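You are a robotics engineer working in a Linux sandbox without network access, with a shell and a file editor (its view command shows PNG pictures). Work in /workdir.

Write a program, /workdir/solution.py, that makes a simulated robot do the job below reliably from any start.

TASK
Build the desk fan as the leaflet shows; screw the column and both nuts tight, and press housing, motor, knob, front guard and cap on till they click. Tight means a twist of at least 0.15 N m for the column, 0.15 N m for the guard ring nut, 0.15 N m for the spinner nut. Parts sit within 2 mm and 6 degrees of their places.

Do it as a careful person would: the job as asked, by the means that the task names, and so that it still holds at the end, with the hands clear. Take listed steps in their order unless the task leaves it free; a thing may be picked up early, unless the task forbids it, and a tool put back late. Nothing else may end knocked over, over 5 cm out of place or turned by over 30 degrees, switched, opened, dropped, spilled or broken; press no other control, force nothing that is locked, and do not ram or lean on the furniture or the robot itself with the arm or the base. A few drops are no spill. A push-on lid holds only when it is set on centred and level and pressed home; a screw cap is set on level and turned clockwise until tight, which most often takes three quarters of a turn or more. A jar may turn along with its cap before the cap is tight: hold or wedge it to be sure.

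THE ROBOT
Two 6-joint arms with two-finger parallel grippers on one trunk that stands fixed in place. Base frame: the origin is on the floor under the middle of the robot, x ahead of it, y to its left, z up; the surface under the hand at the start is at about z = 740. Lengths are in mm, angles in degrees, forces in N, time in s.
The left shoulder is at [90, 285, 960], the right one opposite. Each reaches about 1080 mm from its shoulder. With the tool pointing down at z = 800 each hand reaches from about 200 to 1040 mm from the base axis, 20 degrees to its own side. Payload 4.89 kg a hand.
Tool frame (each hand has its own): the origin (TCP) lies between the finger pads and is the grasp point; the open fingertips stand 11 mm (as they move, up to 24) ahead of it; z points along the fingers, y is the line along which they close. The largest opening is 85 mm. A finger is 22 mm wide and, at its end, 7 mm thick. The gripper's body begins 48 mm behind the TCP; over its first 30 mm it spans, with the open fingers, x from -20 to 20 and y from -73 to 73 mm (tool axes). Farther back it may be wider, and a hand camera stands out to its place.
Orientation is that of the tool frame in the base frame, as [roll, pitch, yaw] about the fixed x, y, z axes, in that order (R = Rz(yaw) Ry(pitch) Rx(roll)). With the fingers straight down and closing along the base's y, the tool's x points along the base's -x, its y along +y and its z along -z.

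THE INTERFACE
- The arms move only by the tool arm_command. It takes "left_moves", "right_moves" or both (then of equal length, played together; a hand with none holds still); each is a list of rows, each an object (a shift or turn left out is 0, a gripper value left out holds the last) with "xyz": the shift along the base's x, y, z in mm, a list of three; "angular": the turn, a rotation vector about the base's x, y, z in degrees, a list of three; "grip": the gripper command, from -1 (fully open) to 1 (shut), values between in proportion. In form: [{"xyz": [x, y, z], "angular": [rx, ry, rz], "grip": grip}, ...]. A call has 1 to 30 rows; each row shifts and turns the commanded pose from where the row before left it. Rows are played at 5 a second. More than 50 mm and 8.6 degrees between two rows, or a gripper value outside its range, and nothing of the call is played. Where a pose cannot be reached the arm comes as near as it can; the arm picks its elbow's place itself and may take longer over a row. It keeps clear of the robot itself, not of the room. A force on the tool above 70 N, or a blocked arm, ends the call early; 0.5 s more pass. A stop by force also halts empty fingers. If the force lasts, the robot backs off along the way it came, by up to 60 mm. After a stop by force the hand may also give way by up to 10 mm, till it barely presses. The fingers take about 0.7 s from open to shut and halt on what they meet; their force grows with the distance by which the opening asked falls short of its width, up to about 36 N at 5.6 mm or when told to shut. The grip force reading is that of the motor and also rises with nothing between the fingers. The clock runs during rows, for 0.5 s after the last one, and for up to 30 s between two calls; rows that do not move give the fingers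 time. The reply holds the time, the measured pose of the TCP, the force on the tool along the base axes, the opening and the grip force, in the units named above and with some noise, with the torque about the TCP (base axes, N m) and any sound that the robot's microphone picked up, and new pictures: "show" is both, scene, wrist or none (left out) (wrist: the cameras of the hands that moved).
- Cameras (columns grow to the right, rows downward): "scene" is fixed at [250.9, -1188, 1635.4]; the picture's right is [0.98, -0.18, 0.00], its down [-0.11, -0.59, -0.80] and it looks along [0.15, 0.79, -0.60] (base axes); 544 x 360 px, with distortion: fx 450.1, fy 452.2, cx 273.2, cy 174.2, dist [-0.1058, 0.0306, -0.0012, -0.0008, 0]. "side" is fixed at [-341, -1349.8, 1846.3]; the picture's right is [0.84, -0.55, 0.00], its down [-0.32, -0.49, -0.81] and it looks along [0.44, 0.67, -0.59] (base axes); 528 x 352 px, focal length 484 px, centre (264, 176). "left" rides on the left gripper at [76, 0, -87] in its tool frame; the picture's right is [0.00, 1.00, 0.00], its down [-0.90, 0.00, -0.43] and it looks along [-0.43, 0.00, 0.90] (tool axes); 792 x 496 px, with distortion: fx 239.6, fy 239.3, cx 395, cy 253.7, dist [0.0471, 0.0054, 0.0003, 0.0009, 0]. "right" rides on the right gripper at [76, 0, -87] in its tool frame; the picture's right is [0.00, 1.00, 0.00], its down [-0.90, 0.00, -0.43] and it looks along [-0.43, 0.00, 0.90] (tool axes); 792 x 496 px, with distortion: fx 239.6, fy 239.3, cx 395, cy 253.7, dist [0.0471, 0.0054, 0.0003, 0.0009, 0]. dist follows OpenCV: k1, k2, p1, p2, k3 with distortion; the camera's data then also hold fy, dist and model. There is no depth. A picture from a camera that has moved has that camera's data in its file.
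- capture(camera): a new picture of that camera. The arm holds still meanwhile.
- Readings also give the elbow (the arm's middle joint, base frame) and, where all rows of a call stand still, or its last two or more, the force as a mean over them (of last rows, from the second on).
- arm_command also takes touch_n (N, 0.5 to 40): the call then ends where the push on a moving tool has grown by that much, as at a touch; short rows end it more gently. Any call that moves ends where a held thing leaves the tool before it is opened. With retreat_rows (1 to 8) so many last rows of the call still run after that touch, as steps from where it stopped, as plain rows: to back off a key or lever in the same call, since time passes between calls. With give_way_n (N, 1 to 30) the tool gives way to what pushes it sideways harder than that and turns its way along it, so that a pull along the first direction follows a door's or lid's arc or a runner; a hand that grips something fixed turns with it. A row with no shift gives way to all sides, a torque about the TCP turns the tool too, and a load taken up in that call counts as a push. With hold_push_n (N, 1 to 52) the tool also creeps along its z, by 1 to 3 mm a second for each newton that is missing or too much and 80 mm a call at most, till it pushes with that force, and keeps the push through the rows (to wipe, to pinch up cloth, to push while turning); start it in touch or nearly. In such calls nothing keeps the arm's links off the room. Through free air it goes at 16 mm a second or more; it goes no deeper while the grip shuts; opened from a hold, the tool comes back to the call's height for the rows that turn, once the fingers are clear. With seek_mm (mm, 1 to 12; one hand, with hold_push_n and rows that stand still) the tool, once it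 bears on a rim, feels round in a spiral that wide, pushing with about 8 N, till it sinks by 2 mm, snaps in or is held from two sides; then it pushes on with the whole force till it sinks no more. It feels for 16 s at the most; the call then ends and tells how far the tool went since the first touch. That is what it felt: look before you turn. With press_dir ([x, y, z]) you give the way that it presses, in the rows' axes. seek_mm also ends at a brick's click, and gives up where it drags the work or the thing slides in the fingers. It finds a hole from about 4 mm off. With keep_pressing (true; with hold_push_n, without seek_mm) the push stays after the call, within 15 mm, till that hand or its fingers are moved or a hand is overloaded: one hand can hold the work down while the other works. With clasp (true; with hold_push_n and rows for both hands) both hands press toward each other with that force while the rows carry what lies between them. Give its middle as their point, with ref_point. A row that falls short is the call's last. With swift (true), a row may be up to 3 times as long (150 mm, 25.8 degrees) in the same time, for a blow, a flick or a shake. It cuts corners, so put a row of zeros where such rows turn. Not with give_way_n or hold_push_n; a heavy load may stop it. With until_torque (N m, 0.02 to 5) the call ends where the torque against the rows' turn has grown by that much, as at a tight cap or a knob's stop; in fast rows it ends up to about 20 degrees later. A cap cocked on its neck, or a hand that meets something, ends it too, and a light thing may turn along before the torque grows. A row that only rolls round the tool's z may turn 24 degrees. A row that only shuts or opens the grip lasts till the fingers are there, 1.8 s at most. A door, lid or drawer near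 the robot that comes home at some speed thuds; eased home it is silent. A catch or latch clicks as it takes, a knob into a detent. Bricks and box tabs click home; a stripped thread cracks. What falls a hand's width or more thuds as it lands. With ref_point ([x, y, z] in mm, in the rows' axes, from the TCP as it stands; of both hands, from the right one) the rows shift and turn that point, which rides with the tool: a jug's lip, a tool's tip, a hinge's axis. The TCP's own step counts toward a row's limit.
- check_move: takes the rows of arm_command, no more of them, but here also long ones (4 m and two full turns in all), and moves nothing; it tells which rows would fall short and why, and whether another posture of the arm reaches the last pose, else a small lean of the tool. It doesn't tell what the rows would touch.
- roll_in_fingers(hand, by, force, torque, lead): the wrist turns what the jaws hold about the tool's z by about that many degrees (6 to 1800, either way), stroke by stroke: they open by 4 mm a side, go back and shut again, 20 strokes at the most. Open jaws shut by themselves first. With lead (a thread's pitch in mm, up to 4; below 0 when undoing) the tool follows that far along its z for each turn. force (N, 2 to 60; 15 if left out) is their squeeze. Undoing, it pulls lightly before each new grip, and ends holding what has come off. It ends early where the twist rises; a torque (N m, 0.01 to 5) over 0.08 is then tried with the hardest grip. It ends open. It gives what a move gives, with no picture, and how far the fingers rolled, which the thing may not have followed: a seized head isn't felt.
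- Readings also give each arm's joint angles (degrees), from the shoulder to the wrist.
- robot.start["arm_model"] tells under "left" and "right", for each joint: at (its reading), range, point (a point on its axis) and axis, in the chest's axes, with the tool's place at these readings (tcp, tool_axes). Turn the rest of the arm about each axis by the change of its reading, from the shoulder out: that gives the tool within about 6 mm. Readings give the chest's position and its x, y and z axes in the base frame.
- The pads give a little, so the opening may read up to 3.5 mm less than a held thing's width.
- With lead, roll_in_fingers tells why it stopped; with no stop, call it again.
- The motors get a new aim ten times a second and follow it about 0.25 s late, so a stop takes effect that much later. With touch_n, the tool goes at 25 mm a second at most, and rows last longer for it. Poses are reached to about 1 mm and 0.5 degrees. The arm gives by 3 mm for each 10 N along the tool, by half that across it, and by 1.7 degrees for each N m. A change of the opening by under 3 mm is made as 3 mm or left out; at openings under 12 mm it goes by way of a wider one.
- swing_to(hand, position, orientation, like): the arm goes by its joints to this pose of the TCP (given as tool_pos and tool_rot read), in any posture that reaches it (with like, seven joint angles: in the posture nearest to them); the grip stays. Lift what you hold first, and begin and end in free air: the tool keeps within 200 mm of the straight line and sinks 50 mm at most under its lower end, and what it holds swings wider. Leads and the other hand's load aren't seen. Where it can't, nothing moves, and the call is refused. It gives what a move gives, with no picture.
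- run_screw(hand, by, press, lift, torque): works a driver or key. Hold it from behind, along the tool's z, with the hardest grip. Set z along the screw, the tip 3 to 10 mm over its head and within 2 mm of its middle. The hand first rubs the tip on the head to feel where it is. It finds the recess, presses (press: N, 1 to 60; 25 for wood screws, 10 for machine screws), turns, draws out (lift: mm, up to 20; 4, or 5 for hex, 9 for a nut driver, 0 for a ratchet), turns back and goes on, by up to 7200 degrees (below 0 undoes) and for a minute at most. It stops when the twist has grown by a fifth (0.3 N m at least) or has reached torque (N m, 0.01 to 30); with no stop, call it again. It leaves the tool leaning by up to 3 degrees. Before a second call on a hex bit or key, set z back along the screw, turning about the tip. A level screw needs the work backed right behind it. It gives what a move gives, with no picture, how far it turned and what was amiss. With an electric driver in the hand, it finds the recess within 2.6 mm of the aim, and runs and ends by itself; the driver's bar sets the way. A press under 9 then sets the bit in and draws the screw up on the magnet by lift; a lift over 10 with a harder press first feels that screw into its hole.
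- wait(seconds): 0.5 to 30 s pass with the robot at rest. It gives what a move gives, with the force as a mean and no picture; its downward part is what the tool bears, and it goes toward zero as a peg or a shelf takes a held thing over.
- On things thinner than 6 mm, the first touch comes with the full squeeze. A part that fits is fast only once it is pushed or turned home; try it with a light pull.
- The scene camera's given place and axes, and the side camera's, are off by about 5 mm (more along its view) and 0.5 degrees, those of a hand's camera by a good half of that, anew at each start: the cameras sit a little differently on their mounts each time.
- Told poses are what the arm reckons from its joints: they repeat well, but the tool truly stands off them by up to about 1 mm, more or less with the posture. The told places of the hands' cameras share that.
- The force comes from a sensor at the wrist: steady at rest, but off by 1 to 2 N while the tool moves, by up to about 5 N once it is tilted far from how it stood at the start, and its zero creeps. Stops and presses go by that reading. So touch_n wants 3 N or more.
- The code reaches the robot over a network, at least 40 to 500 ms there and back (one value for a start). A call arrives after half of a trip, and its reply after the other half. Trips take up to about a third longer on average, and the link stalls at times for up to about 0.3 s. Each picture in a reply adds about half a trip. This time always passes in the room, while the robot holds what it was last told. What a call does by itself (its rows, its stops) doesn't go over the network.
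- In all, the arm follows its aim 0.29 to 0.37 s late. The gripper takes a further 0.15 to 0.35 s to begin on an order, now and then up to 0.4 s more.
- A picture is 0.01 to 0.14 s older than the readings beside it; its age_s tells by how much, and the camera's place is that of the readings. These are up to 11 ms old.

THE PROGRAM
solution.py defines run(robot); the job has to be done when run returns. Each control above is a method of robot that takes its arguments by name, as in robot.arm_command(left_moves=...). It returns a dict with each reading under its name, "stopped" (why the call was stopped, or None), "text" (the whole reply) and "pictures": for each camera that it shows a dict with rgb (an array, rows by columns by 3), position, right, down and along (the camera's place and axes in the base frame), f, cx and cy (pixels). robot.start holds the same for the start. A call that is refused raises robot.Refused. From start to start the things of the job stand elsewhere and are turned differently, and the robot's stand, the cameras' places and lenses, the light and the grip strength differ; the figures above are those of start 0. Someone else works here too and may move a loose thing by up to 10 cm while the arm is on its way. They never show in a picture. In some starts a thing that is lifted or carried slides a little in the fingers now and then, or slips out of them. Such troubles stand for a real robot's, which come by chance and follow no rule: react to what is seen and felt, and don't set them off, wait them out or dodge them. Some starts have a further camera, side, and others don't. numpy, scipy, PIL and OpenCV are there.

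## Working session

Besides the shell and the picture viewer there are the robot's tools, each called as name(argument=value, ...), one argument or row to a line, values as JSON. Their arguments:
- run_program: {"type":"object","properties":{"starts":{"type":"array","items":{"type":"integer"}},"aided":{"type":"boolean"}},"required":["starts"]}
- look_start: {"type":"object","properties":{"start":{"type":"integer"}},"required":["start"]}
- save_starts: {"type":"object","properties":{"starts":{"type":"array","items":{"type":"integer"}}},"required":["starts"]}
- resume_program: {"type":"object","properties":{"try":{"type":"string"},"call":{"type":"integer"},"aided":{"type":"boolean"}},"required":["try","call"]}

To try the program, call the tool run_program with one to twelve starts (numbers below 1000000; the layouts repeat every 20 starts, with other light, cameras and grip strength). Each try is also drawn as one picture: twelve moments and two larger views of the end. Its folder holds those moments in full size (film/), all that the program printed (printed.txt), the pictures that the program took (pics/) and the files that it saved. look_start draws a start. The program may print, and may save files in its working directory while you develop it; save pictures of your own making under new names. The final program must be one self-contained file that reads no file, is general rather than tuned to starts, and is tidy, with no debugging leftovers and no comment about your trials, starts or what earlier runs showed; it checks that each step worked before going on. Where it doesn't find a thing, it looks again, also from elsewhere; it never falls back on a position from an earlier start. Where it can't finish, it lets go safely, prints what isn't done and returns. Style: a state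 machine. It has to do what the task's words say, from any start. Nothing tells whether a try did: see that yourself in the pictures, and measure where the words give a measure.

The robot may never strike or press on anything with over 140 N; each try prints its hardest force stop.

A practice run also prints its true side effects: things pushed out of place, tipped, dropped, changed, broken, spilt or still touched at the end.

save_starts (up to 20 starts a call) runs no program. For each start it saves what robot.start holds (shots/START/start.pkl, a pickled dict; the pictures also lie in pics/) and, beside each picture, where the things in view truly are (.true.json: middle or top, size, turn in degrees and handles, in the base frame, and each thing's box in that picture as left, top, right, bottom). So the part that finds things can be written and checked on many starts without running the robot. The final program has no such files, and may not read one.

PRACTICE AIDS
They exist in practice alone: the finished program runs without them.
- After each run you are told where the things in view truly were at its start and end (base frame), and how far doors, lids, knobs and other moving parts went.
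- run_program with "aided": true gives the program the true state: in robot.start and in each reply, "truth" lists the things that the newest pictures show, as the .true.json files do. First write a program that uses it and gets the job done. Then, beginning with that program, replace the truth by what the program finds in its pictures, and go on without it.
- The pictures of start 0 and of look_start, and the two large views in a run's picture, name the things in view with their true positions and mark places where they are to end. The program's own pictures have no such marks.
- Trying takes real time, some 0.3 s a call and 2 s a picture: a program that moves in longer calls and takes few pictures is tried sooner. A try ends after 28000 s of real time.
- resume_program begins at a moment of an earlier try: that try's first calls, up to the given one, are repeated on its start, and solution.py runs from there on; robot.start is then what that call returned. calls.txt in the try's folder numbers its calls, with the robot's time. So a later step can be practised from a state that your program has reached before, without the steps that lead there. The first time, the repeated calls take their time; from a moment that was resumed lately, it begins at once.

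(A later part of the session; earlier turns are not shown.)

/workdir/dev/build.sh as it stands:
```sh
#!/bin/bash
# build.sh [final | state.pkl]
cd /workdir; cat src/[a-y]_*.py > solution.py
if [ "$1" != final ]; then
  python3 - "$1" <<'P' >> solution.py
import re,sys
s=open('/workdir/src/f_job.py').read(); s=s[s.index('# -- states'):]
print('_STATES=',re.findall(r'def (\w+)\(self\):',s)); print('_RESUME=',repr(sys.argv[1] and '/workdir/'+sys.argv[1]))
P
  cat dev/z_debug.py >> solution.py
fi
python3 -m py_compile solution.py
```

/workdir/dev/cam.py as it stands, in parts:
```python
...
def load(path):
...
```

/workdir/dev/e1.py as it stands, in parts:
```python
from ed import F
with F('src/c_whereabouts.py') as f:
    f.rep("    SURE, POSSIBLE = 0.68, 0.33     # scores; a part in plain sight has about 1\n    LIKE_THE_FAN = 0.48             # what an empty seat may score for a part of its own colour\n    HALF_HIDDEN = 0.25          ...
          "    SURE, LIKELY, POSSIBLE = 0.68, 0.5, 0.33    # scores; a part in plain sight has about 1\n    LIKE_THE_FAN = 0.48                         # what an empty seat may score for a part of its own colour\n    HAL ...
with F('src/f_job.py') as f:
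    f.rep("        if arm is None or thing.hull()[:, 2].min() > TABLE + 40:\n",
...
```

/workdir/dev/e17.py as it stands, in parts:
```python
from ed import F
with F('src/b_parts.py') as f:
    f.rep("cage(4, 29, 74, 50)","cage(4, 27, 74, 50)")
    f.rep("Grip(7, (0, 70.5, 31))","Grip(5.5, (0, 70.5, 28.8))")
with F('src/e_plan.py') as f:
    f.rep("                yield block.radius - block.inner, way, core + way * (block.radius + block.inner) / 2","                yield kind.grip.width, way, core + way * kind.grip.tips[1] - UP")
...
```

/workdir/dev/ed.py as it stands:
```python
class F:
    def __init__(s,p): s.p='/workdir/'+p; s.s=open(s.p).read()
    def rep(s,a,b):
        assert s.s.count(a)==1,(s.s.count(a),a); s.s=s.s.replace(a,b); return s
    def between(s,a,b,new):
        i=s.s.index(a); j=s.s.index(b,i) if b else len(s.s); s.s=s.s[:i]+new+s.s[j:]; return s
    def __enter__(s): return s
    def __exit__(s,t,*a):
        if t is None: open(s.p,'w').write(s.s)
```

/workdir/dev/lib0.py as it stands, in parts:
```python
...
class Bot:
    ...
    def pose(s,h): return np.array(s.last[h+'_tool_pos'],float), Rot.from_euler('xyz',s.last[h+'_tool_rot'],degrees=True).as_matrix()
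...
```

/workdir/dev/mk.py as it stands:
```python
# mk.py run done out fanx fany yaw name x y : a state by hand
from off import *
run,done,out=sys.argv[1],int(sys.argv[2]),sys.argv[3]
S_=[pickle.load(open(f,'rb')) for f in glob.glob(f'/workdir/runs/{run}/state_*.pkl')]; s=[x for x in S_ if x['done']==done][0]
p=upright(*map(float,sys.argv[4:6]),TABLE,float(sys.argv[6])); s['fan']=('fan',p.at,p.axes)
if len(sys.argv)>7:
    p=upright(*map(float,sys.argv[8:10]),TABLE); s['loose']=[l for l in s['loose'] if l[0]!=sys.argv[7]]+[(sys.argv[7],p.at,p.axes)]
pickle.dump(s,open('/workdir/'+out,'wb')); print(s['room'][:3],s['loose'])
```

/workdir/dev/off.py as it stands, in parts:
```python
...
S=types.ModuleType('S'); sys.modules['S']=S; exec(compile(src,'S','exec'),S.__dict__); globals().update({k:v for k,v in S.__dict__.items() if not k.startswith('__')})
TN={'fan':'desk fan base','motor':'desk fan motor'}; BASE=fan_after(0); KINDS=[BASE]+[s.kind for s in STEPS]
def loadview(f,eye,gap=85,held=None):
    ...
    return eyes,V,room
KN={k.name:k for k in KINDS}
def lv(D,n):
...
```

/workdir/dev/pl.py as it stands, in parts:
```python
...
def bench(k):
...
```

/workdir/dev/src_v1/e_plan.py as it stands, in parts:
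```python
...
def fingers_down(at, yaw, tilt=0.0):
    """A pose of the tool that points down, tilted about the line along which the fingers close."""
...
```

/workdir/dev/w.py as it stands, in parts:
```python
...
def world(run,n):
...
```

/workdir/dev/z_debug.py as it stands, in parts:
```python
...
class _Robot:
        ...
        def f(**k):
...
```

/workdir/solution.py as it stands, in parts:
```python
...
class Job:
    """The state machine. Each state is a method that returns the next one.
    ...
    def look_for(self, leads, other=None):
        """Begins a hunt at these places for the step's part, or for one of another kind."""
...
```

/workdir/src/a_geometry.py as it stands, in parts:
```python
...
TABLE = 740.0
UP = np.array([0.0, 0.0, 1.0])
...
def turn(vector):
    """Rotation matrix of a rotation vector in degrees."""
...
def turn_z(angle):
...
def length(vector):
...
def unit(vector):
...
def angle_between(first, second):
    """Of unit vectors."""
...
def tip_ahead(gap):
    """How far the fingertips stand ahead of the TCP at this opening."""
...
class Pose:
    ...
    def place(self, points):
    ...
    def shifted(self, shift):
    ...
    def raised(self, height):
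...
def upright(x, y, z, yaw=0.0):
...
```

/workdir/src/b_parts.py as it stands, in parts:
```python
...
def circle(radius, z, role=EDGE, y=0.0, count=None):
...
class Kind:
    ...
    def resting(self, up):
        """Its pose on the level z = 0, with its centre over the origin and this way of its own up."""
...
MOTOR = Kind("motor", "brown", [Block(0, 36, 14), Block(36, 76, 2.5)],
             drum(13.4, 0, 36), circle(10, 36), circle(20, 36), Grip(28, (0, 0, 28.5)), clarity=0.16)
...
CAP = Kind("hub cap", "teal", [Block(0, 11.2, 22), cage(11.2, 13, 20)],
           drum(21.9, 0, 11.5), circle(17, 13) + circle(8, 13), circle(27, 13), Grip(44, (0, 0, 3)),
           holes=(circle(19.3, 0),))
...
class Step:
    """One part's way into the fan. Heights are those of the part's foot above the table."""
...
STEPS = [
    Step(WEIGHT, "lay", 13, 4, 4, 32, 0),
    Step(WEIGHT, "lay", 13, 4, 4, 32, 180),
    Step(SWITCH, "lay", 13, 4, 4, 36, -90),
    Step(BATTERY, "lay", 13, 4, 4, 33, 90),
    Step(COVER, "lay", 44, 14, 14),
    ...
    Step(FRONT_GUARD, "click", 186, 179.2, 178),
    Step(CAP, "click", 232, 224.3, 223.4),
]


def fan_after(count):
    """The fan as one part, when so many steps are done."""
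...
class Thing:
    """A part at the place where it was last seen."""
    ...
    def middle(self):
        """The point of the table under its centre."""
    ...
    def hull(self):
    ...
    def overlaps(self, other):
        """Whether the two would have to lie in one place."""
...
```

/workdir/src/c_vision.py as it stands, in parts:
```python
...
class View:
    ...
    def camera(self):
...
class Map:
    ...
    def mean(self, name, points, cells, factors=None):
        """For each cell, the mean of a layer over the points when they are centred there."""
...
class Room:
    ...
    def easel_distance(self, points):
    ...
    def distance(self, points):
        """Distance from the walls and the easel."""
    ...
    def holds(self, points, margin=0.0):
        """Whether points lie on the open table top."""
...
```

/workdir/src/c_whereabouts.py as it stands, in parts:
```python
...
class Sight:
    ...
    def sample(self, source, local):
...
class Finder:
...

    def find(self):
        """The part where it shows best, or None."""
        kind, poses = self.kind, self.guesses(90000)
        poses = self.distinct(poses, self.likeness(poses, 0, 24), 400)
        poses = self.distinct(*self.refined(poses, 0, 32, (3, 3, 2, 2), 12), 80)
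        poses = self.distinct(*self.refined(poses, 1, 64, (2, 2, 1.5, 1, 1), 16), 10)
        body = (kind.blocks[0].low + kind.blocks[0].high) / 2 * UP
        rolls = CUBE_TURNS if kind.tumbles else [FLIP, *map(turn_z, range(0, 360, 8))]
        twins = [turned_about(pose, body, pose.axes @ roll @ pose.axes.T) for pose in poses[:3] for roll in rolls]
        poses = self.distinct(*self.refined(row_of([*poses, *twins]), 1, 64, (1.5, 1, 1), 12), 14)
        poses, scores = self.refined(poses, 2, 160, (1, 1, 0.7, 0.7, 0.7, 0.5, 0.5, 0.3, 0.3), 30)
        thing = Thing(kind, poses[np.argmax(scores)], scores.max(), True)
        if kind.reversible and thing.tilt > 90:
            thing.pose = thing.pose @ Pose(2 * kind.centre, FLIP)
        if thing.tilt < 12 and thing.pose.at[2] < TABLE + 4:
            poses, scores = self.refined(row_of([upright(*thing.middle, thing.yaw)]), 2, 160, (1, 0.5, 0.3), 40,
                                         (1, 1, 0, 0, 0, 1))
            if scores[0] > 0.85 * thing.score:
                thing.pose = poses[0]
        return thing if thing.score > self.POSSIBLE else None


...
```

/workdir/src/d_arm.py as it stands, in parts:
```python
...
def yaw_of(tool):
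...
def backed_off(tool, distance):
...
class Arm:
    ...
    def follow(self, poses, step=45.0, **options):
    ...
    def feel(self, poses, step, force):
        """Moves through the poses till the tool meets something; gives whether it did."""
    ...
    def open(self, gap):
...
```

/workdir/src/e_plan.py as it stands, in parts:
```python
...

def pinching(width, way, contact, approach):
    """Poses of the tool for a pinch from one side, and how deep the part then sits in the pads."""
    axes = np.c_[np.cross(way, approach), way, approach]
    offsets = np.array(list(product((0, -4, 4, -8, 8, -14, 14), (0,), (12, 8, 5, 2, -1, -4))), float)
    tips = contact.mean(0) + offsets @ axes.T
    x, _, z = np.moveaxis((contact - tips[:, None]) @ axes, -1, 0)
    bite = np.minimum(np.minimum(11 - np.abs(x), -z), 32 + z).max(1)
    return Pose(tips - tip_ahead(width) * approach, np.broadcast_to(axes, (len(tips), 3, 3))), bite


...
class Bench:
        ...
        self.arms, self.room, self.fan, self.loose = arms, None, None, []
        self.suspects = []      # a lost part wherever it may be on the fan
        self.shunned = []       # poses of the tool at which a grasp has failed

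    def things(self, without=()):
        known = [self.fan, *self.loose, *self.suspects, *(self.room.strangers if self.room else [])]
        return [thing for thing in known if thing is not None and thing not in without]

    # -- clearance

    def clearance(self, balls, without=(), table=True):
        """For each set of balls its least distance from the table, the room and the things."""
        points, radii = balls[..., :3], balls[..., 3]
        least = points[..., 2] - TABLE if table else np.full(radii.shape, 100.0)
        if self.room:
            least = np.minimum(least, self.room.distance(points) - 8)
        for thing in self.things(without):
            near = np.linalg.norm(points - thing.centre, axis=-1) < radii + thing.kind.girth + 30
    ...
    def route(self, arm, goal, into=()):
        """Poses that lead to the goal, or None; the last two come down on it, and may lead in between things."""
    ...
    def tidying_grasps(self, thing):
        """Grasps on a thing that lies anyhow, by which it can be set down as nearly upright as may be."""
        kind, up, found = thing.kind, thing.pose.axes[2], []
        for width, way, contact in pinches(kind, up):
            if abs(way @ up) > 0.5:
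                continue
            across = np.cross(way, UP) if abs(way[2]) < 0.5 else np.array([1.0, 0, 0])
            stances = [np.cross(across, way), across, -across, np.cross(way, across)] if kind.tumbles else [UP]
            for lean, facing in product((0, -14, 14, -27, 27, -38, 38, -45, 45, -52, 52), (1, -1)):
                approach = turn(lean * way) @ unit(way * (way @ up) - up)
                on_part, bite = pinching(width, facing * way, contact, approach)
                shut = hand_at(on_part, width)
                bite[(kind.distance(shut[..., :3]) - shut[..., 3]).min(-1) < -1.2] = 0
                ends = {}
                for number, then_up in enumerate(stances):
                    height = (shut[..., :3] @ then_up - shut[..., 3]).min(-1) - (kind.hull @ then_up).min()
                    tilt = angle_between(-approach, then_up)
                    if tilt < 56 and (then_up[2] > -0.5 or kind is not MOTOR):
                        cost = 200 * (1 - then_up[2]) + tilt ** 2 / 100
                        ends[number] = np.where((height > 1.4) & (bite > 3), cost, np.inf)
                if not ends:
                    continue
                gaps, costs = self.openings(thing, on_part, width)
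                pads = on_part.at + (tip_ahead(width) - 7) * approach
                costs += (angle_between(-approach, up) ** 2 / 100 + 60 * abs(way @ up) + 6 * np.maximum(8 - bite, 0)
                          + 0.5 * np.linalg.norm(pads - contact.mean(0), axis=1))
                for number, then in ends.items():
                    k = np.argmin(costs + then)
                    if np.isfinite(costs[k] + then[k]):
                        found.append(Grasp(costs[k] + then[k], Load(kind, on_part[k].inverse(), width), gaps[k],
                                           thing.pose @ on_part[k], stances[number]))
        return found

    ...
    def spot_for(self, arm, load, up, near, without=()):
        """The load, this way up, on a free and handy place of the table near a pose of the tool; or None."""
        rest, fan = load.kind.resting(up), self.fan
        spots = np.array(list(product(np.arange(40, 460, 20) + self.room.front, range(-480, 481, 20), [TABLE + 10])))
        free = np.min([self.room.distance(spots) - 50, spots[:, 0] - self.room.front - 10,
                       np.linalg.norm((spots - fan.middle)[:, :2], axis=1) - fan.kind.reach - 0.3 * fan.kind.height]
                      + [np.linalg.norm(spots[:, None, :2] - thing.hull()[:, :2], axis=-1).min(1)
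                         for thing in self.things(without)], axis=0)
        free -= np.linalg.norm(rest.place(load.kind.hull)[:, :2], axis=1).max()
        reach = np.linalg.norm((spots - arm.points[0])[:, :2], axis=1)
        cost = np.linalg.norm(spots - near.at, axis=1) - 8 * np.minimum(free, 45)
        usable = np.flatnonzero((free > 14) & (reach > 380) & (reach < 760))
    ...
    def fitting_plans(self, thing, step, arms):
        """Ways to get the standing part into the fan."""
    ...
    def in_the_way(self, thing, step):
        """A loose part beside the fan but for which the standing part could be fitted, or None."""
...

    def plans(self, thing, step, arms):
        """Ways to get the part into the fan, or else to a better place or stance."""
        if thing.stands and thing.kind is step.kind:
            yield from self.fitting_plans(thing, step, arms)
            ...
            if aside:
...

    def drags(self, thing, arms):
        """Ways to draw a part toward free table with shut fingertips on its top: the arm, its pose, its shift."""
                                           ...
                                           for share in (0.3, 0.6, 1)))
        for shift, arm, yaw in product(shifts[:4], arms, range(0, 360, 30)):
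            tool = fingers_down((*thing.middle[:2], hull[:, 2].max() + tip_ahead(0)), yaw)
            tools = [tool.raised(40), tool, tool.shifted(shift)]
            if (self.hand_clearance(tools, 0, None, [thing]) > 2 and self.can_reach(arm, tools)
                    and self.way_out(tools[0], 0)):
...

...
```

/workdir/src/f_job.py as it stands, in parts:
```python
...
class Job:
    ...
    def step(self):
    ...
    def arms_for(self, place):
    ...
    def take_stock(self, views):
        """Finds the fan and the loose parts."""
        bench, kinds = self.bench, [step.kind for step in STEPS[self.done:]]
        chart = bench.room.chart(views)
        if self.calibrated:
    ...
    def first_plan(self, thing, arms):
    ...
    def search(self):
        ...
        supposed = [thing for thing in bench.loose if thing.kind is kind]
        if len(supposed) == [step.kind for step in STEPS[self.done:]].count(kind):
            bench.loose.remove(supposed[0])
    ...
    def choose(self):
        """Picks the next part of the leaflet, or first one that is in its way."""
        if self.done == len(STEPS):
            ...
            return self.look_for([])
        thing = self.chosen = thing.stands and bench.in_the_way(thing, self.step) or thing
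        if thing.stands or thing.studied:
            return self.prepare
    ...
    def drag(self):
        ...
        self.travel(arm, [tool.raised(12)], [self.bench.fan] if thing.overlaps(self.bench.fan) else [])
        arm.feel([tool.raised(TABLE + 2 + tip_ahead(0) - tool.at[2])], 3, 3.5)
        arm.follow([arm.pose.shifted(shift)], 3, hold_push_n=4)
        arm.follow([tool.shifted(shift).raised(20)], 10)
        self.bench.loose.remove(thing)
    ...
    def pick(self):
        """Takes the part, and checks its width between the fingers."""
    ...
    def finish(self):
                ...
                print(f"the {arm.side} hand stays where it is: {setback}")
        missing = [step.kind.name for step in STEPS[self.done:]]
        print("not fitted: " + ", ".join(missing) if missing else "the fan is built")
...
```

```bash
cd /workdir/dev && cat > e2.py <<'E'
from ed import F
with F('src/c_whereabouts.py') as f:
    f.rep('''    def find(self):
''','''    def shows_cap_reversed(self, pose):
        """Whether the cap's hollow, told by the edges inside its rim, is at the other end than this pose has it."""
        votes = 0.0
        for sight in self.sights:
            facing = unit(pose.local(sight.camera.at) - CAP.centre)[2]
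            local = sight.camera.local(pose.place(circle(16.7, 12 * (facing > 0)).points))
            cos, sin, _, depth = sight.sample(sight.maps[2], local[None])[0].T
            edges = np.hypot(cos, sin)[local[:, 2] < depth]
            if abs(facing) > 0.5 and len(edges):
                votes += np.sign(facing) * len(edges) * (min(edges.mean(), 0.24) - 0.12)
        return votes > 0

    def find(self):
''')
    f.rep("        if kind.reversible and thing.tilt > 90:\n","        if (kind.reversible and thing.tilt > 90) or (kind is CAP and self.shows_cap_reversed(thing.pose)):\n")
with F('src/e_plan.py') as f:
    f.rep('''def pinching(''','''def stances_after(kind, way):
    """The part's own ways that can point up when it is set down from a pinch along this way.

    Each comes with the most by which the tool may lean then.
    The cap does not stay on its edge; it is leant so far over that it tips onto its rim.
    """
    across = np.cross(way, UP) if abs(way[2]) < 0.5 else np.array([1.0, 0, 0])
    top = np.cross(across, way)
    if kind is CAP:
        return [(UP, 56), (-UP, 56)] + [(unit(side + 0.65 * UP), 76) for side in (across, -across)]
    ups = [top, across, -across, -top] if kind.tumbles else [UP]
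    return [(up, 56) for up in ups if up[2] > -0.5 or kind is not MOTOR]


def pinching(''')
    f.rep('''            across = np.cross(way, UP) if abs(way[2]) < 0.5 else np.array([1.0, 0, 0])
            stances = [np.cross(across, way), across, -across, np.cross(way, across)] if kind.tumbles else [UP]
''','''            stances = stances_after(kind, way)
''')
    f.rep("for number, then_up in enumerate(stances):","for number, (then_up, most) in enumerate(stances):")
    f.rep("if tilt < 56 and (then_up[2] > -0.5 or kind is not MOTOR):","if tilt < most:")
    f.rep("thing.pose @ on_part[k], stances[number]))","thing.pose @ on_part[k], stances[number][0]))")
    f.rep("        rest, fan = load.kind.resting(up), self.fan\n","        rest, fan = load.kind.resting(up), self.fan_for(load.kind)\n")
    f.rep('''    # -- clearance
''','''    def fan_for(self, kind):
        """The fan as it is when a part of this kind has its turn."""
        return Thing(fan_after(KINDS.index(kind)), self.fan.pose)

    # -- clearance
''')
    f.rep('''    def plans(self, thing, step, arms):
''','''    def soon_overhung(self, step):
        """A standing part of a later step that can be moved now, but not be fitted from beside the grown fan."""
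        trial = copy(self)
        for other in self.loose:
            turn_of = KINDS.index(other.kind)
            if other.stands and other.kind is not step.kind and length(other.middle - self.fan.middle) < 170:
                trial.fan = self.fan_for(other.kind)
                trial.loose = [kept for kept in self.loose if KINDS.index(kept.kind) >= turn_of]
                if (not any(trial.fitting_plans(other, STEPS[turn_of], self.arms))
                        and any(self.plans(other, step, self.arms))):
                    return other
        return None

    def plans(self, thing, step, arms):
''')
    f.rep('''        for shift, arm, yaw in product(shifts[:4], arms, range(0, 360, 30)):
            tool = fingers_down((*thing.middle[:2], hull[:, 2].max() + tip_ahead(0)), yaw)
            tools = [tool.raised(40), tool, tool.shifted(shift)]
''','''        top = np.r_[thing.middle[:2], hull[:, 2].max()]
        for tilt, shift, arm, yaw in product((0, 25, -25, 45, -45), shifts[:4], arms, range(0, 360, 30)):
            tool = fingers_down(top, yaw, tilt) @ upright(11 * np.sign(tilt), 0, -tip_ahead(0))
            tools = [tool.raised(20), tool, tool.shifted(shift), tool.shifted(shift).raised(20)]
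''')
with F('src/b_parts.py') as f:
    f.rep('''    Step(CAP, "click", 232, 224.3, 223.4),
]
''','''    Step(CAP, "click", 232, 224.3, 223.4),
]
KINDS = [step.kind for step in STEPS]
''')
with F('src/f_job.py') as f:
    f.rep("bench, kinds = self.bench, [step.kind for step in STEPS[self.done:]]","bench, kinds = self.bench, KINDS[self.done:]")
    f.rep("[step.kind for step in STEPS[self.done:]].count(kind)","KINDS[self.done:].count(kind)")
    f.rep("missing = [step.kind.name for step in STEPS[self.done:]]","missing = [kind.name for kind in KINDS[self.done:]]")
    f.rep('''"""Picks the next part of the leaflet, or first one that is in its way."""''','''"""Picks the next part of the leaflet, or first one that is too near to the fan."""''')
    f.rep('''        thing = self.chosen = thing.stands and bench.in_the_way(thing, self.step) or thing
''','''        if thing.stands and not self.fixed:
            thing = bench.in_the_way(thing, self.step) or bench.soon_overhung(self.step) or thing
        self.chosen = thing
''')
    f.rep('''        arm.feel([tool.raised(TABLE + 2 + tip_ahead(0) - tool.at[2])], 3, 3.5)
        arm.follow([arm.pose.shifted(shift)], 3, hold_push_n=4)
''','''        arm.feel([tool.raised(TABLE + 2 - top)], 3, 3.5)
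        arm.follow([arm.pose.shifted(shift)], 3, hold_push_n=4, press_dir=[0, 0, -1])
''')
    f.rep('''        thing = self.chosen
        arm, tool, shift''','''        thing, top = self.chosen, self.chosen.hull()[:, 2].max()
        arm, tool, shift''')
E
python3 e2.py; sed -i 's/; KINDS=\[BASE\]+\[s.kind for s in STEPS\]/; ALLK=[BASE]+KINDS/; s/^KN={k.name:k for k in KINDS}/KN={k.name:k for k in ALLK}/' off.py
cat > t1.py <<'E'
from off import *
for tilt in (25,-25):
    tool=fingers_down((0,0,0),30,tilt)@upright(11*np.sign(tilt),0,-tip_ahead(0))
    print(tool.place([(11,0,tip_ahead(0)),(-11,0,tip_ahead(0))]).round(1))
E
python3 t1.py
```

```text
[[-17.3 -10.    9.3]
 [  0.    0.    0. ]]
[[ 0.   0.   0. ]
 [17.3 10.   9.3]]
```

```bash
cd /workdir/dev && sed -i 's/        if thing.stands and not self.fixed:/        if thing.stands:/' ../src/f_job.py && cat > cov.py <<'E'
from w import *
import collections
part=int(sys.argv[1]); rng=np.random.default_rng(part); C=collections.Counter(); runs=sorted(glob.glob('/workdir/runs/036_*')+glob.glob('/workdir/runs/040_*'))
for D in runs[part::2]:
    run=D.split('/')[-1]; St={}
    for f in glob.glob(D+'/state_*.pkl'): St[pickle.load(open(f,'rb'))['done']]=int(f.split('_')[-1][:-4])
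    for done in (10,12,14):
        if done not in St: continue
        for rep in range(int(sys.argv[2])):
            job=world(run,St[done]); b=job.bench; kind=job.step.kind
            b.loose=[t for t in b.loose if t.kind is not kind]; f0=b.fan.pose
            while 1:
                b.fan=Thing(b.fan.kind,f0.shifted(turn_z(rng.uniform(0,360))[0]*rng.uniform(0,100)))
                r=rng.uniform(64+kind.reach,135); ang=rng.uniform(0,360); t=Thing(kind,upright(*(b.fan.middle+r*turn_z(ang)[0])))
                if b.room.holds(b.fan.middle,70) and b.room.holds(t.middle,kind.reach+3) and all(o.distance(t.hull()).min()>2 and o.distance(b.fan.hull()).min()>2 for o in b.loose): break
            b.loose.append(t); arms=job.arms_for(t.middle); t0=time.time()
            p=job.first_plan(t,arms)
            if p:
                p.arm.gap=p.gap; depth=((p.pick.at-t.hull())@p.pick.axes[:,2]).max()+tip_ahead(p.load.width)
                res='aside' if p.aside else 'fit'; ok=b.route(p.arm,backed_off(p.pick,min(depth+14,70)),[b.fan] if t.overlaps(b.fan) else [])
            else:
                d=next(b.drags(t,arms),None); res='drag' if d else 'NONE'; ok=True
                if d: d[0].gap=0; ok=b.route(d[0],d[1].raised(12),[b.fan] if t.overlaps(b.fan) else [])
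            res+='' if ok else '-NOROUTE'; C[kind.name,res]+=1
            if 'NO' in res: print(run,St[done],kind.name,res,'fan',b.fan.middle[:2].round(),'r',round(r),'ang',round(ang),'easel',round(float(b.room.easel_distance(t.middle))),'front',round(t.middle[0]-b.room.front),f'{time.time()-t0:.0f}s',flush=True)
print(sorted(C.items()))
E
(timeout 560 python3 cov.py 0 5 > /tmp/c0 2>&1 &  timeout 560 python3 cov.py 1 5 > /tmp/c1 2>&1; wait); cat /tmp/c0 /tmp/c1
```

```text
036_start24 367 guard ring nut aside-NOROUTE fan [674.  17.] r 105 ang 358 easel 81 front 354 5s
[(('guard ring nut', 'aside'), 34), (('guard ring nut', 'aside-NOROUTE'), 1), (('guard ring nut', 'fit'), 10), (('hub cap', 'aside'), 36), (('hub cap', 'fit'), 9), (('spinner nut', 'aside'), 29), (('spinner nut', 'fit'), 16)]
036_start21 422 spinner nut aside-NOROUTE fan [757.  10.] r 104 ang 22 easel 106 front 328 5s
036_start21 552 hub cap aside-NOROUTE fan [736. -53.] r 95 ang 29 easel 132 front 294 5s
036_start25 553 hub cap aside-NOROUTE fan [641.  65.] r 92 ang 41 easel 220 front 191 5s
040_start37 417 spinner nut aside-NOROUTE fan [665. -37.] r 88 ang 345 easel 143 front 278 5s
040_start37 417 spinner nut aside-NOROUTE fan [693.  39.] r 92 ang 348 easel 112 front 311 5s
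[(('guard ring nut', 'aside'), 32), (('guard ring nut', 'fit'), 13), (('hub cap', 'aside'), 38), (('hub cap', 'aside-NOROUTE'), 2), (('hub cap', 'fit'), 5), (('spinner nut', 'aside'), 28), (('spinner nut', 'aside-NOROUTE'), 3), (('spinner nut', 'fit'), 14)]
```

```bash
cd /workdir/dev && cat > cov2.py <<'E'
from w import *
def trial(job,t):
    b=job.bench; out=[]; arms=job.arms_for(t.middle)
    for k in range(6):
        p=job.first_plan(t,arms)
        if not p:
            d=next(b.drags(t,arms),None)
            if d: d[0].gap=0
            out.append(d and ('drag',d[0].side,round(angle_between(-d[1].axes[:,2],UP)),d[2].round().tolist(),bool(b.route(d[0],d[1].raised(12),[b.fan] if t.overlaps(b.fan) else [])))); break
        p.arm.gap=p.gap; depth=((p.pick.at-t.hull())@p.pick.axes[:,2]).max()+tip_ahead(p.load.width)
        ok=bool(b.route(p.arm,backed_off(p.pick,min(depth+14,70)),[b.fan] if t.overlaps(b.fan) else [])); out.append((p.arm.side[0],round(angle_between(-p.pick.axes[:,2],UP)),round(yaw_of(p.pick)),ok))
        if ok: break
        b.shunned.append(p.pick)
    return out
for run,n,fan,r,ang in [('036_start24',367,(674,17),105,358),('036_start21',422,(757,10),104,22),('036_start21',552,(736,-53),95,29),('036_start25',553,(641,65),92,41),('040_start37',417,(665,-37),88,345),('040_start37',417,(693,39),92,348),('050_start200',None,(490,-74),93.4,10)]:
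    if n is None: n=[int(f.split('_')[-1][:-4]) for f in glob.glob(f'/workdir/runs/{run}/state_*.pkl') if pickle.load(open(f,'rb'))['done']==14][0]
    job=world(run,n); b=job.bench; kind=job.step.kind; b.loose=[t for t in b.loose if t.kind is not kind]
    b.fan=Thing(b.fan.kind,upright(*fan,TABLE,b.fan.yaw)); t=Thing(kind,upright(*(b.fan.middle+r*turn_z(ang)[0]))); b.loose.append(t)
    print(run,kind.name,trial(job,t),flush=True)
E
python3 cov2.py
```

```text
036_start24 guard ring nut [('l', 14, 135, False), ('l', 14, -120, True)]
036_start21 spinner nut [('r', 14, 135, False), ('r', 27, 75, True)]
036_start21 hub cap [('r', 27, 135, False), ('r', 14, 105, True)]
036_start25 hub cap [('l', 27, 120, False), ('l', 27, -180, False), ('r', 45, -45, True)]
040_start37 spinner nut [('r', 27, 165, False), ('r', 14, -135, True)]
040_start37 spinner nut [('l', 27, -150, False), ('l', 14, -180, True)]
050_start200 hub cap [('drag', 'right', 45, [-7.0, -39.0, 0.0], True)]
```

```bash
cd /workdir && grep wait runs/049_start200/calls.txt | head -3; cd dev; python3 mk.py 050_start207 14 dev/s207b.pkl 684 -36 -132 'hub cap' 736 -229 >/dev/null; cd ..; dev/build.sh dev/s207b.pkl; cat > dev/h_stop.py <<'E'

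_rec=Job.recover
def recover(self):
    return self.finish if self.setbacks>=3 else _rec(self)
Job.recover=recover
E
cat dev/h_stop.py >> solution.py; cat >> solution.py <<'E'
_mk=_make
def _make(robot):
    job=_mk(robot); t=job.bench.loose.pop(); job.set_up=job.look_for([t.centre]); return job
E
```

```text
44 84.2 s wait
701 1344.3 s wait
741 1452.7 s wait
```

resume_program(
  try="049_start207",
  call=689,
  aided=true,
)

```text
start 207: the program ran to its end; ended at 1747 s after 59 calls; force stops 0; side effects: none; picture: runs/053_start207/film.png
truly, at the start (base frame, mm): desk fan base middle [607.0, 19.0, 769.0], turned -130.0 degrees; ballast weight middle [609.0, 305.0, 751.0], turned 65.0 degrees; ballast weight middle [599.0, 411.0, 751.0], turned 179.0 degrees; battery pack middle [824.0, 428.0, 751.0], turned 111.0 degrees; speed switch middle [675.0, 137.0, 759.0], turned 148.0 degrees; base cover middle [821.0, 109.0, 755.0], turned -90.0 degrees; rear guard middle [814.0, 311.0, 760.0], turned -90.0 degrees; propeller middle [789.0, -189.0, 752.0], turned -178.0 degrees; column middle [678.0, 398.0, 754.0], turned 177.0 degrees; speed knob middle [872.0, 10.0, 747.0], turned 2.0 degrees; motor housing middle [635.0, -117.0, 770.0], turned -102.0 degrees; desk fan motor middle [621.0, -249.0, 778.0], turned -115.0 degrees; guard ring nut middle [683.0, -263.0, 746.0], turned -90.0 degrees; spinner nut middle [642.0, -377.0, 749.0], turned 138.0 degrees; front guard middle [879.0, -358.0, 767.0], turned -71.0 degrees; hub cap middle [759.0, -82.0, 747.0], turned 38.0 degrees
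truly, at the end (base frame, mm): desk fan base middle [684.0, -36.0, 769.0], turned -132.0 degrees; base cover middle [684.0, -36.0, 769.0], turned -133.0 degrees; rear guard middle [684.0, -37.0, 904.0], turned -114.0 degrees; propeller middle [683.0, -38.0, 924.0], turned 180.0 degrees; column middle [684.0, -36.0, 817.0], turned -155.0 degrees; speed knob middle [658.0, -12.0, 782.0], turned 79.0 degrees; motor housing middle [684.0, -36.0, 869.0], turned -121.0 degrees; desk fan motor middle [684.0, -36.0, 910.0], turned -101.0 degrees; guard ring nut middle [684.0, -36.0, 893.0], turned -93.0 degrees; spinner nut middle [684.0, -36.0, 945.0], turned 116.0 degrees; front guard middle [684.0, -37.0, 945.0], turned -43.0 degrees; hub cap middle [684.0, -37.0, 970.0], turned -32.0 degrees
truly, parts that move: white spares box left back ear turns from 90 (shut) to 0 (open) degrees: 0 at the start, 0 to 0 on the way, 0 at the end; white spares box left side turns from 90 (shut) to 0 (open) degrees: 0 at the start, 0 to 0 on the way, 0 at the end; white spares box left lid wing turns from 90 (shut) to 0 (open) degrees: 0 at the start, 0 to 0 on the way, 0 at the end; white spares box left front ear turns from 90 (shut) to 0 (open) degrees: -0 at the start, -0 to -0 on the way, -0 at the end
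the fan is built
```

```bash
cd /workdir && grep -E 'case|pick|SETB|drag|finish|move_aside' runs/053_start207/log.txt | cut -c1-190 | head -40
```

```text
    case_005 hub cap 5 views spot [736.0, -229.0, 746.0] FOUND [737.0, -230.0, 746.0] t177 score 1.03 err [0.8, -0.8, 0.4] tyaw -32.0 tilt 180 foot 740.0
[14] pick c11 t1630 real 15 right hub cap tilt 45 aside ([782.0, -280.0, 740.0], 56)
[14] move_aside c16 t1647 real 19 
    case_010 hub cap 5 views spot [782.0, -280.0, 762.0] FOUND [789.0, -313.0, 746.0] t0 score 1.21 err [0.6, -0.5, -0.5] tyaw -59.0 tilt 0 foot 740.0
[14] pick c38 t1704 real 44 right hub cap tilt 0 aside None
[15] finish c57 t1738 real 62 
```

```bash
cd /workdir && dev/build.sh dev/s200.pkl; cat dev/h_stop.py >> solution.py
```

```text
(no output)
```

resume_program(
  try="049_start200",
  call=700,
  aided=true,
)

```text
start 200: the program ran to its end; ended at 1513 s after 83 calls; force stops 0; side effects: none; picture: runs/054_start200/film.png
truly, at the start (base frame, mm): desk fan base middle [450.0, -33.0, 769.0], turned -89.0 degrees; ballast weight middle [339.0, -62.0, 751.0], turned 157.0 degrees; ballast weight middle [302.0, 280.0, 751.0], turned 162.0 degrees; battery pack middle [628.0, 326.0, 751.0], turned -106.0 degrees; speed switch middle [350.0, 250.0, 759.0], turned -135.0 degrees; base cover middle [432.0, 127.0, 755.0], turned 163.0 degrees; rear guard middle [502.0, 337.0, 760.0], turned -94.0 degrees; propeller middle [522.0, -201.0, 752.0], turned 94.0 degrees; column middle [327.0, 384.0, 754.0], turned 167.0 degrees; speed knob middle [560.0, 62.0, 747.0], turned -107.0 degrees; motor housing middle [370.0, -206.0, 770.0], turned -90.0 degrees; desk fan motor middle [281.0, -158.0, 754.0],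 turned 111.0 degrees; guard ring nut middle [343.0, -291.0, 746.0], turned -89.0 degrees; spinner nut middle [303.0, -401.0, 749.0], turned -116.0 degrees; front guard middle [511.0, -405.0, 767.0], turned -61.0 degrees; hub cap middle [582.0, -58.0, 747.0], turned -85.0 degrees
truly, at the end (base frame, mm): desk fan base middle [491.0, -74.0, 769.0], turned -89.0 degrees; ballast weight middle [490.0, -42.0, 755.0], turned 91.0 degrees; ballast weight middle [491.0, -106.0, 755.0], turned -89.0 degrees; battery pack middle [524.0, -73.0, 755.0], turned 91.0 degrees; speed switch middle [455.0, -74.0, 763.0], turned 1.0 degrees; base cover middle [491.0, -74.0, 769.0], turned -91.0 degrees; rear guard middle [491.0, -74.0, 904.0], turned -147.0 degrees; propeller middle [489.0, -73.0, 924.0], turned 91.0 degrees; column middle [491.0, -74.0, 817.0], turned 157.0 degrees; speed knob middle [455.0, -74.0, 782.0], turned -169.0 degrees; motor housing middle [491.0, -74.0, 869.0], turned -77.0 degrees; desk fan motor middle [491.0, -74.0, 910.0], turned -68.0 degrees; guard ring nut middle [491.0, -74.0, 893.0], turned -78.0 degrees; spinner nut middle [491.0, -74.0, 945.0], turned -110.0 degrees; front guard middle [491.0, -74.0, 945.0], turned -19.0 degrees; hub cap middle [491.0, -74.0, 970.0], turned -91.0 degrees
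the fan is built
```

```bash
cd /workdir && grep -vE 'check|1x \{\} ' runs/054_start200/log.txt | cut -c1-230 | head -40
```

```text
[14] choose c0 t0 real 0 now []
[14] prepare c0 t0 real 0 
[14] drag c0 t0 real 1 
      c4 l 8x {'touch_n': 3.5} p[581.6, -48.9, 776.9] r[180.0, 44.9, 90.2] F[0.7, 1.2, 2.5] T[0.06, 0.0, 0.0] g0.0 stopped in row 7 (left hand): the force on the tool changed by as much as was asked; the commanded pose now lies on
      c5 l 14x {'hold_push_n': 4, 'press_dir': [0, 0, -1]} p[588.7, -9.7, 776.7] r[-179.9, 45.0, 90.2] F[0.4, 0.8, 1.9] T[0.11, -0.02, -0.01] g0.0
[14] study c6 t1360 real 9 
    case_005 hub cap 5 views spot [585.0, -38.0, 746.0] FOUND [587.0, -32.0, 746.0] t0 score 1.25 err [0.1, -0.2, -0.5] tyaw -85.0 tilt 0 foot 740.0
[14] choose c17 t1388 real 28 
[14] prepare c17 t1388 real 28 
[14] inspect c17 t1388 real 30 
    v006 locate hub cap ok at [586.4, -32.6] yaw 57.1 moved 0.8 sup 0.55 sight 1.00 col 0.99/0.00 err [-0.6, -0.6, -0.5] tyaw -85.0 tilt 0 foot 740.0
[14] pick c21 t1408 real 37 right hub cap tilt 27 aside ([348.0, 100.0, 740.0], 0)
      c25 r 7x {'touch_n': 5} p[588.3, -27.3, 766.3] r[179.9, 27.1, 72.1] F[-1.4, 0.7, -1.0] T[-0.16, -0.16, 0.13] g60.3
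[14] move_aside c26 t1425 real 43 
      c29 r 8x {'touch_n': 4} p[349.5, 105.2, 766.3] r[179.7, 26.9, 75.1] F[-1.1, 0.8, -0.5] T[-0.14, -0.16, 0.11] g44.5 stopped in row 8 (right hand): the force on the tool changed by as much as was asked; the commanded pose now 
[14] study c31 t1436 real 48 
    case_011 hub cap 5 views spot [348.0, 100.0, 746.0] FOUND [349.0, 101.0, 746.0] t0 score 1.18 err [-0.4, -0.2, -0.5] tyaw -82.0 tilt 0 foot 740.0
[14] choose c53 t1456 real 63 
[14] prepare c53 t1456 real 63 
[14] inspect c53 t1456 real 63 
    v012 locate fan ok at [491.5, -74.4] yaw -89.0 moved 1.6 sup 0.95 sight 0.87 col 1.00/0.15 err [1.5, -0.4, 87.0] tyaw -89.0 tilt 0 foot 740.0
    v013 locate hub cap ok at [349.3, 101.2] yaw 145.4 moved 0.9 sup 1.00 sight 1.00 col 1.00/0.00 err [0.3, 0.2, -0.5] tyaw -82.0 tilt 0 foot 740.0
[14] pick c61 t1482 real 71 left hub cap tilt 0 aside None
      c64 l 5x {'touch_n': 5} p[350.0, 101.3, 765.6] r[-179.6, 0.1, 175.4] F[0.1, 0.6, 0.6] T[-0.07, 0.0, 0.04] g60.1
[14] carry c66 t1488 real 73 
[14] insert c69 t1493 real 76 
      c74 l 7x {'touch_n': 4} p[492.4, -74.5, 989.8] r[179.7, 0.0, 166.2] F[0.6, 0.4, 1.1] T[-0.08, 0.09, 0.02] g43.7 stopped in row 7 (left hand): the force on the tool changed by as much as was asked; the commanded pose now lies
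[14] press c74 t1499 real 80 h 224.3 (start 224.3 home 223.4)
      c75 l 6x {'hold_push_n': 18} p[492.3, -74.9, 988.6] r[179.9, 0.3, 166.1] F[-1.3, 2.8, 17.3] T[-0.15, 0.12, 0.0] g43.7 heard: snap
[14] release c75 t1501 real 81 h 223.1 (start 224.3 home 223.4)
[14] verify c80 t1508 real 86 
    v016 locate fan ok at [491.5, -74.7] yaw -89.2 moved 0.3 sup 0.95 sight 0.87 col 1.00/0.39 err [0.5, -0.7, 89.2] tyaw -89.0 tilt 0 foot 740.0
[14] advance c82 t1510 real 90 
[15] choose c82 t1510 real 90 now [([491.0, -74.0, 970.0], 0)]
[15] finish c82 t1510 real 90 
```

```bash
cd /workdir && dev/build.sh
```

```text
(no output)
```

resume_program(
  try="049_start200",
  call=44,
  aided=true,
)

```text
start 200: the program ran to its end; ended at 1505 s after 722 calls; force stops 0; side effects: none; picture: runs/055_start200/film.png
truly, at the start (base frame, mm): desk fan base middle [450.0, -33.0, 769.0], turned -89.0 degrees; ballast weight middle [339.0, -62.0, 751.0], turned 157.0 degrees; ballast weight middle [302.0, 280.0, 751.0], turned 162.0 degrees; battery pack middle [628.0, 326.0, 751.0], turned -106.0 degrees; speed switch middle [350.0, 250.0, 759.0], turned -135.0 degrees; base cover middle [432.0, 127.0, 755.0], turned 163.0 degrees; rear guard middle [502.0, 337.0, 760.0], turned -94.0 degrees; propeller middle [522.0, -201.0, 752.0], turned 94.0 degrees; column middle [327.0, 384.0, 754.0], turned 167.0 degrees; speed knob middle [560.0, 62.0, 747.0], turned -107.0 degrees; motor housing middle [370.0, -206.0, 770.0], turned -90.0 degrees; desk fan motor middle [281.0, -158.0, 754.0], turned 111.0 degrees; guard ring nut middle [343.0, -291.0, 746.0], turned -89.0 degrees; spinner nut middle [303.0, -401.0, 749.0], turned -116.0 degrees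; front guard middle [511.0, -405.0, 767.0], turned -61.0 degrees; hub cap middle [582.0, -58.0, 747.0], turned -85.0 degrees
truly, at the end (base frame, mm): desk fan base middle [488.0, -72.0, 769.0], turned -89.0 degrees; ballast weight middle [488.0, -41.0, 755.0], turned 91.0 degrees; ballast weight middle [489.0, -104.0, 755.0], turned -89.0 degrees; battery pack middle [522.0, -72.0, 755.0], turned 91.0 degrees; speed switch middle [453.0, -73.0, 763.0], turned 1.0 degrees; base cover middle [489.0, -72.0, 769.0], turned -88.0 degrees; rear guard middle [488.0, -72.0, 904.0], turned -141.0 degrees; propeller middle [486.0, -72.0, 924.0], turned 99.0 degrees; column middle [488.0, -72.0, 817.0], turned -4.0 degrees; speed knob middle [453.0, -73.0, 782.0], turned -76.0 degrees; motor housing middle [488.0, -72.0, 869.0], turned -85.0 degrees; desk fan motor middle [488.0, -72.0, 910.0], turned -61.0 degrees; guard ring nut middle [488.0, -72.0, 893.0], turned -61.0 degrees; spinner nut middle [488.0, -72.0, 945.0], turned -126.0 degrees; front guard middle [488.0, -72.0, 945.0], turned -16.0 degrees; hub cap middle [488.0, -72.0, 970.0], turned -76.0 degrees
verify: the cover sits turned against the base
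the fan is built
```

resume_program(
  try="049_start207",
  call=43,
  aided=true,
)

```text
start 207: the program ran to its end; ended at 1584 s after 639 calls; force stops 0; side effects: none; picture: runs/056_start207/film.png
truly, at the start (base frame, mm): desk fan base middle [607.0, 19.0, 769.0], turned -130.0 degrees; ballast weight middle [609.0, 305.0, 751.0], turned 65.0 degrees; ballast weight middle [599.0, 411.0, 751.0], turned 179.0 degrees; battery pack middle [824.0, 428.0, 751.0], turned 111.0 degrees; speed switch middle [675.0, 137.0, 759.0], turned 148.0 degrees; base cover middle [821.0, 109.0, 755.0], turned -90.0 degrees; rear guard middle [814.0, 311.0, 760.0], turned -90.0 degrees; propeller middle [789.0, -189.0, 752.0], turned -178.0 degrees; column middle [678.0, 398.0, 754.0], turned 177.0 degrees; speed knob middle [872.0, 10.0, 747.0], turned 2.0 degrees; motor housing middle [635.0, -117.0, 770.0], turned -102.0 degrees; desk fan motor middle [621.0, -249.0, 778.0], turned -115.0 degrees; guard ring nut middle [683.0, -263.0, 746.0], turned -90.0 degrees; spinner nut middle [642.0, -377.0, 749.0], turned 138.0 degrees; front guard middle [879.0, -358.0, 767.0], turned -71.0 degrees; hub cap middle [759.0, -82.0, 747.0], turned 38.0 degrees
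truly, at the end (base frame, mm): desk fan base middle [686.0, -39.0, 769.0], turned -133.0 degrees; ballast weight middle [665.0, -62.0, 755.0], turned 47.0 degrees; battery pack middle [711.0, -62.0, 755.0], turned -133.0 degrees; speed switch middle [660.0, -15.0, 763.0], turned -133.0 degrees; base cover middle [686.0, -39.0, 769.0], turned -133.0 degrees; rear guard middle [686.0, -40.0, 904.0], turned -114.0 degrees; propeller middle [686.0, -41.0, 924.0], turned -168.0 degrees; column middle [686.0, -39.0, 817.0], turned -147.0 degrees; speed knob middle [660.0, -15.0, 782.0], turned 148.0 degrees; motor housing middle [686.0, -39.0, 869.0], turned -105.0 degrees; desk fan motor middle [686.0, -39.0, 910.0], turned -103.0 degrees; guard ring nut middle [686.0, -39.0, 893.0], turned -91.0 degrees; spinner nut middle [686.0, -39.0, 945.0], turned 145.0 degrees; front guard middle [686.0, -40.0, 945.0], turned -42.0 degrees; hub cap middle [686.0, -40.0, 970.0], turned 33.0 degrees
carry: the speed knob slipped out of the fingers
the fan is built
```

```bash
cd /workdir; for d in runs/055* runs/056*; do echo $d; grep -E 'pick.*aside \(|SETB|drag|finish' $d/log.txt | cut -c1-190; done
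```

```text
runs/055_start200
[0] pick c63 t253 real 158 right hub cap tilt 0 aside ([628.0, -320.0, 740.0], 0)
  SETBACK the cover sits turned against the base
[6] pick c285 t669 real 362 left column tilt 14 aside ([388.0, 220.0, 740.0], 89)
[6] pick c312 t711 real 384 left column tilt 38 aside ([408.0, 220.0, 740.0], 0)
[8] pick c434 t937 real 508 right motor tilt 45 aside ([328.0, -140.0, 740.0], 0)
[15] finish c721 t1501 real 843 
runs/056_start207
[0] pick c62 t268 real 97 right hub cap tilt 0 aside ([722.0, -360.0, 740.0], 0)
[3] pick c161 t498 real 192 left battery pack tilt 14 aside ([662.0, 320.0, 740.0], 0)
  SETBACK the speed knob slipped out of the fingers
[6] pick c290 t787 real 331 left column tilt 45 aside ([682.0, 380.0, 740.0], 0)
[15] finish c638 t1578 real 766 
```

```bash
cd /workdir && awk 'length>120' src/*.py | head; dev/build.sh final; wc -l solution.py; python3 -m pyflakes solution.py 2>&1 | head; ls dev src
```

```text
2384 solution.py
python3.13: No module named pyflakes
dev:
build.sh
c.py
cam.py
cams.py
catch.py
cov.py
cov2.py
cs.py
ctx.sh
e1.py
e10.py
e11.py
e12.py
e13.py
e14.py
e15.py
e16.py
e17.py
e2.py
e3.py
e4.py
e5.py
e6.py
e7.py
e8.py
e9.py
ed.py
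final_v1.py
fp.py
fv.py
h_drops.py
h_inj.py
h_rg.py
h_seat.py
h_stop.py
h_stuck.py
h_tw.py
hollow.py
hs.py
ih.py
ih2.py
inj.sh
kd.py
kin.py
lay.py
lg.sh
lib0.py
lib1.py
lib2.py
lt.py
m2.py
meas.py
mk.py
mos.py
off.py
p.py
p207.py
p207b.py
p207c.py
pl.py
rb.py
rg.py
rl.py
s1.py
s200.pkl
s207.pkl
s207b.pkl
seat.py
sheet.py
sl.py
slides.py
src_v1
st.py
sum.sh
sv.py
t.py
t1.py
t2.py
w.py
z_debug.py

src:
a_geometry.py
b_parts.py
c_vision.py
c_whereabouts.py
d_arm.py
e_plan.py
f_job.py
```

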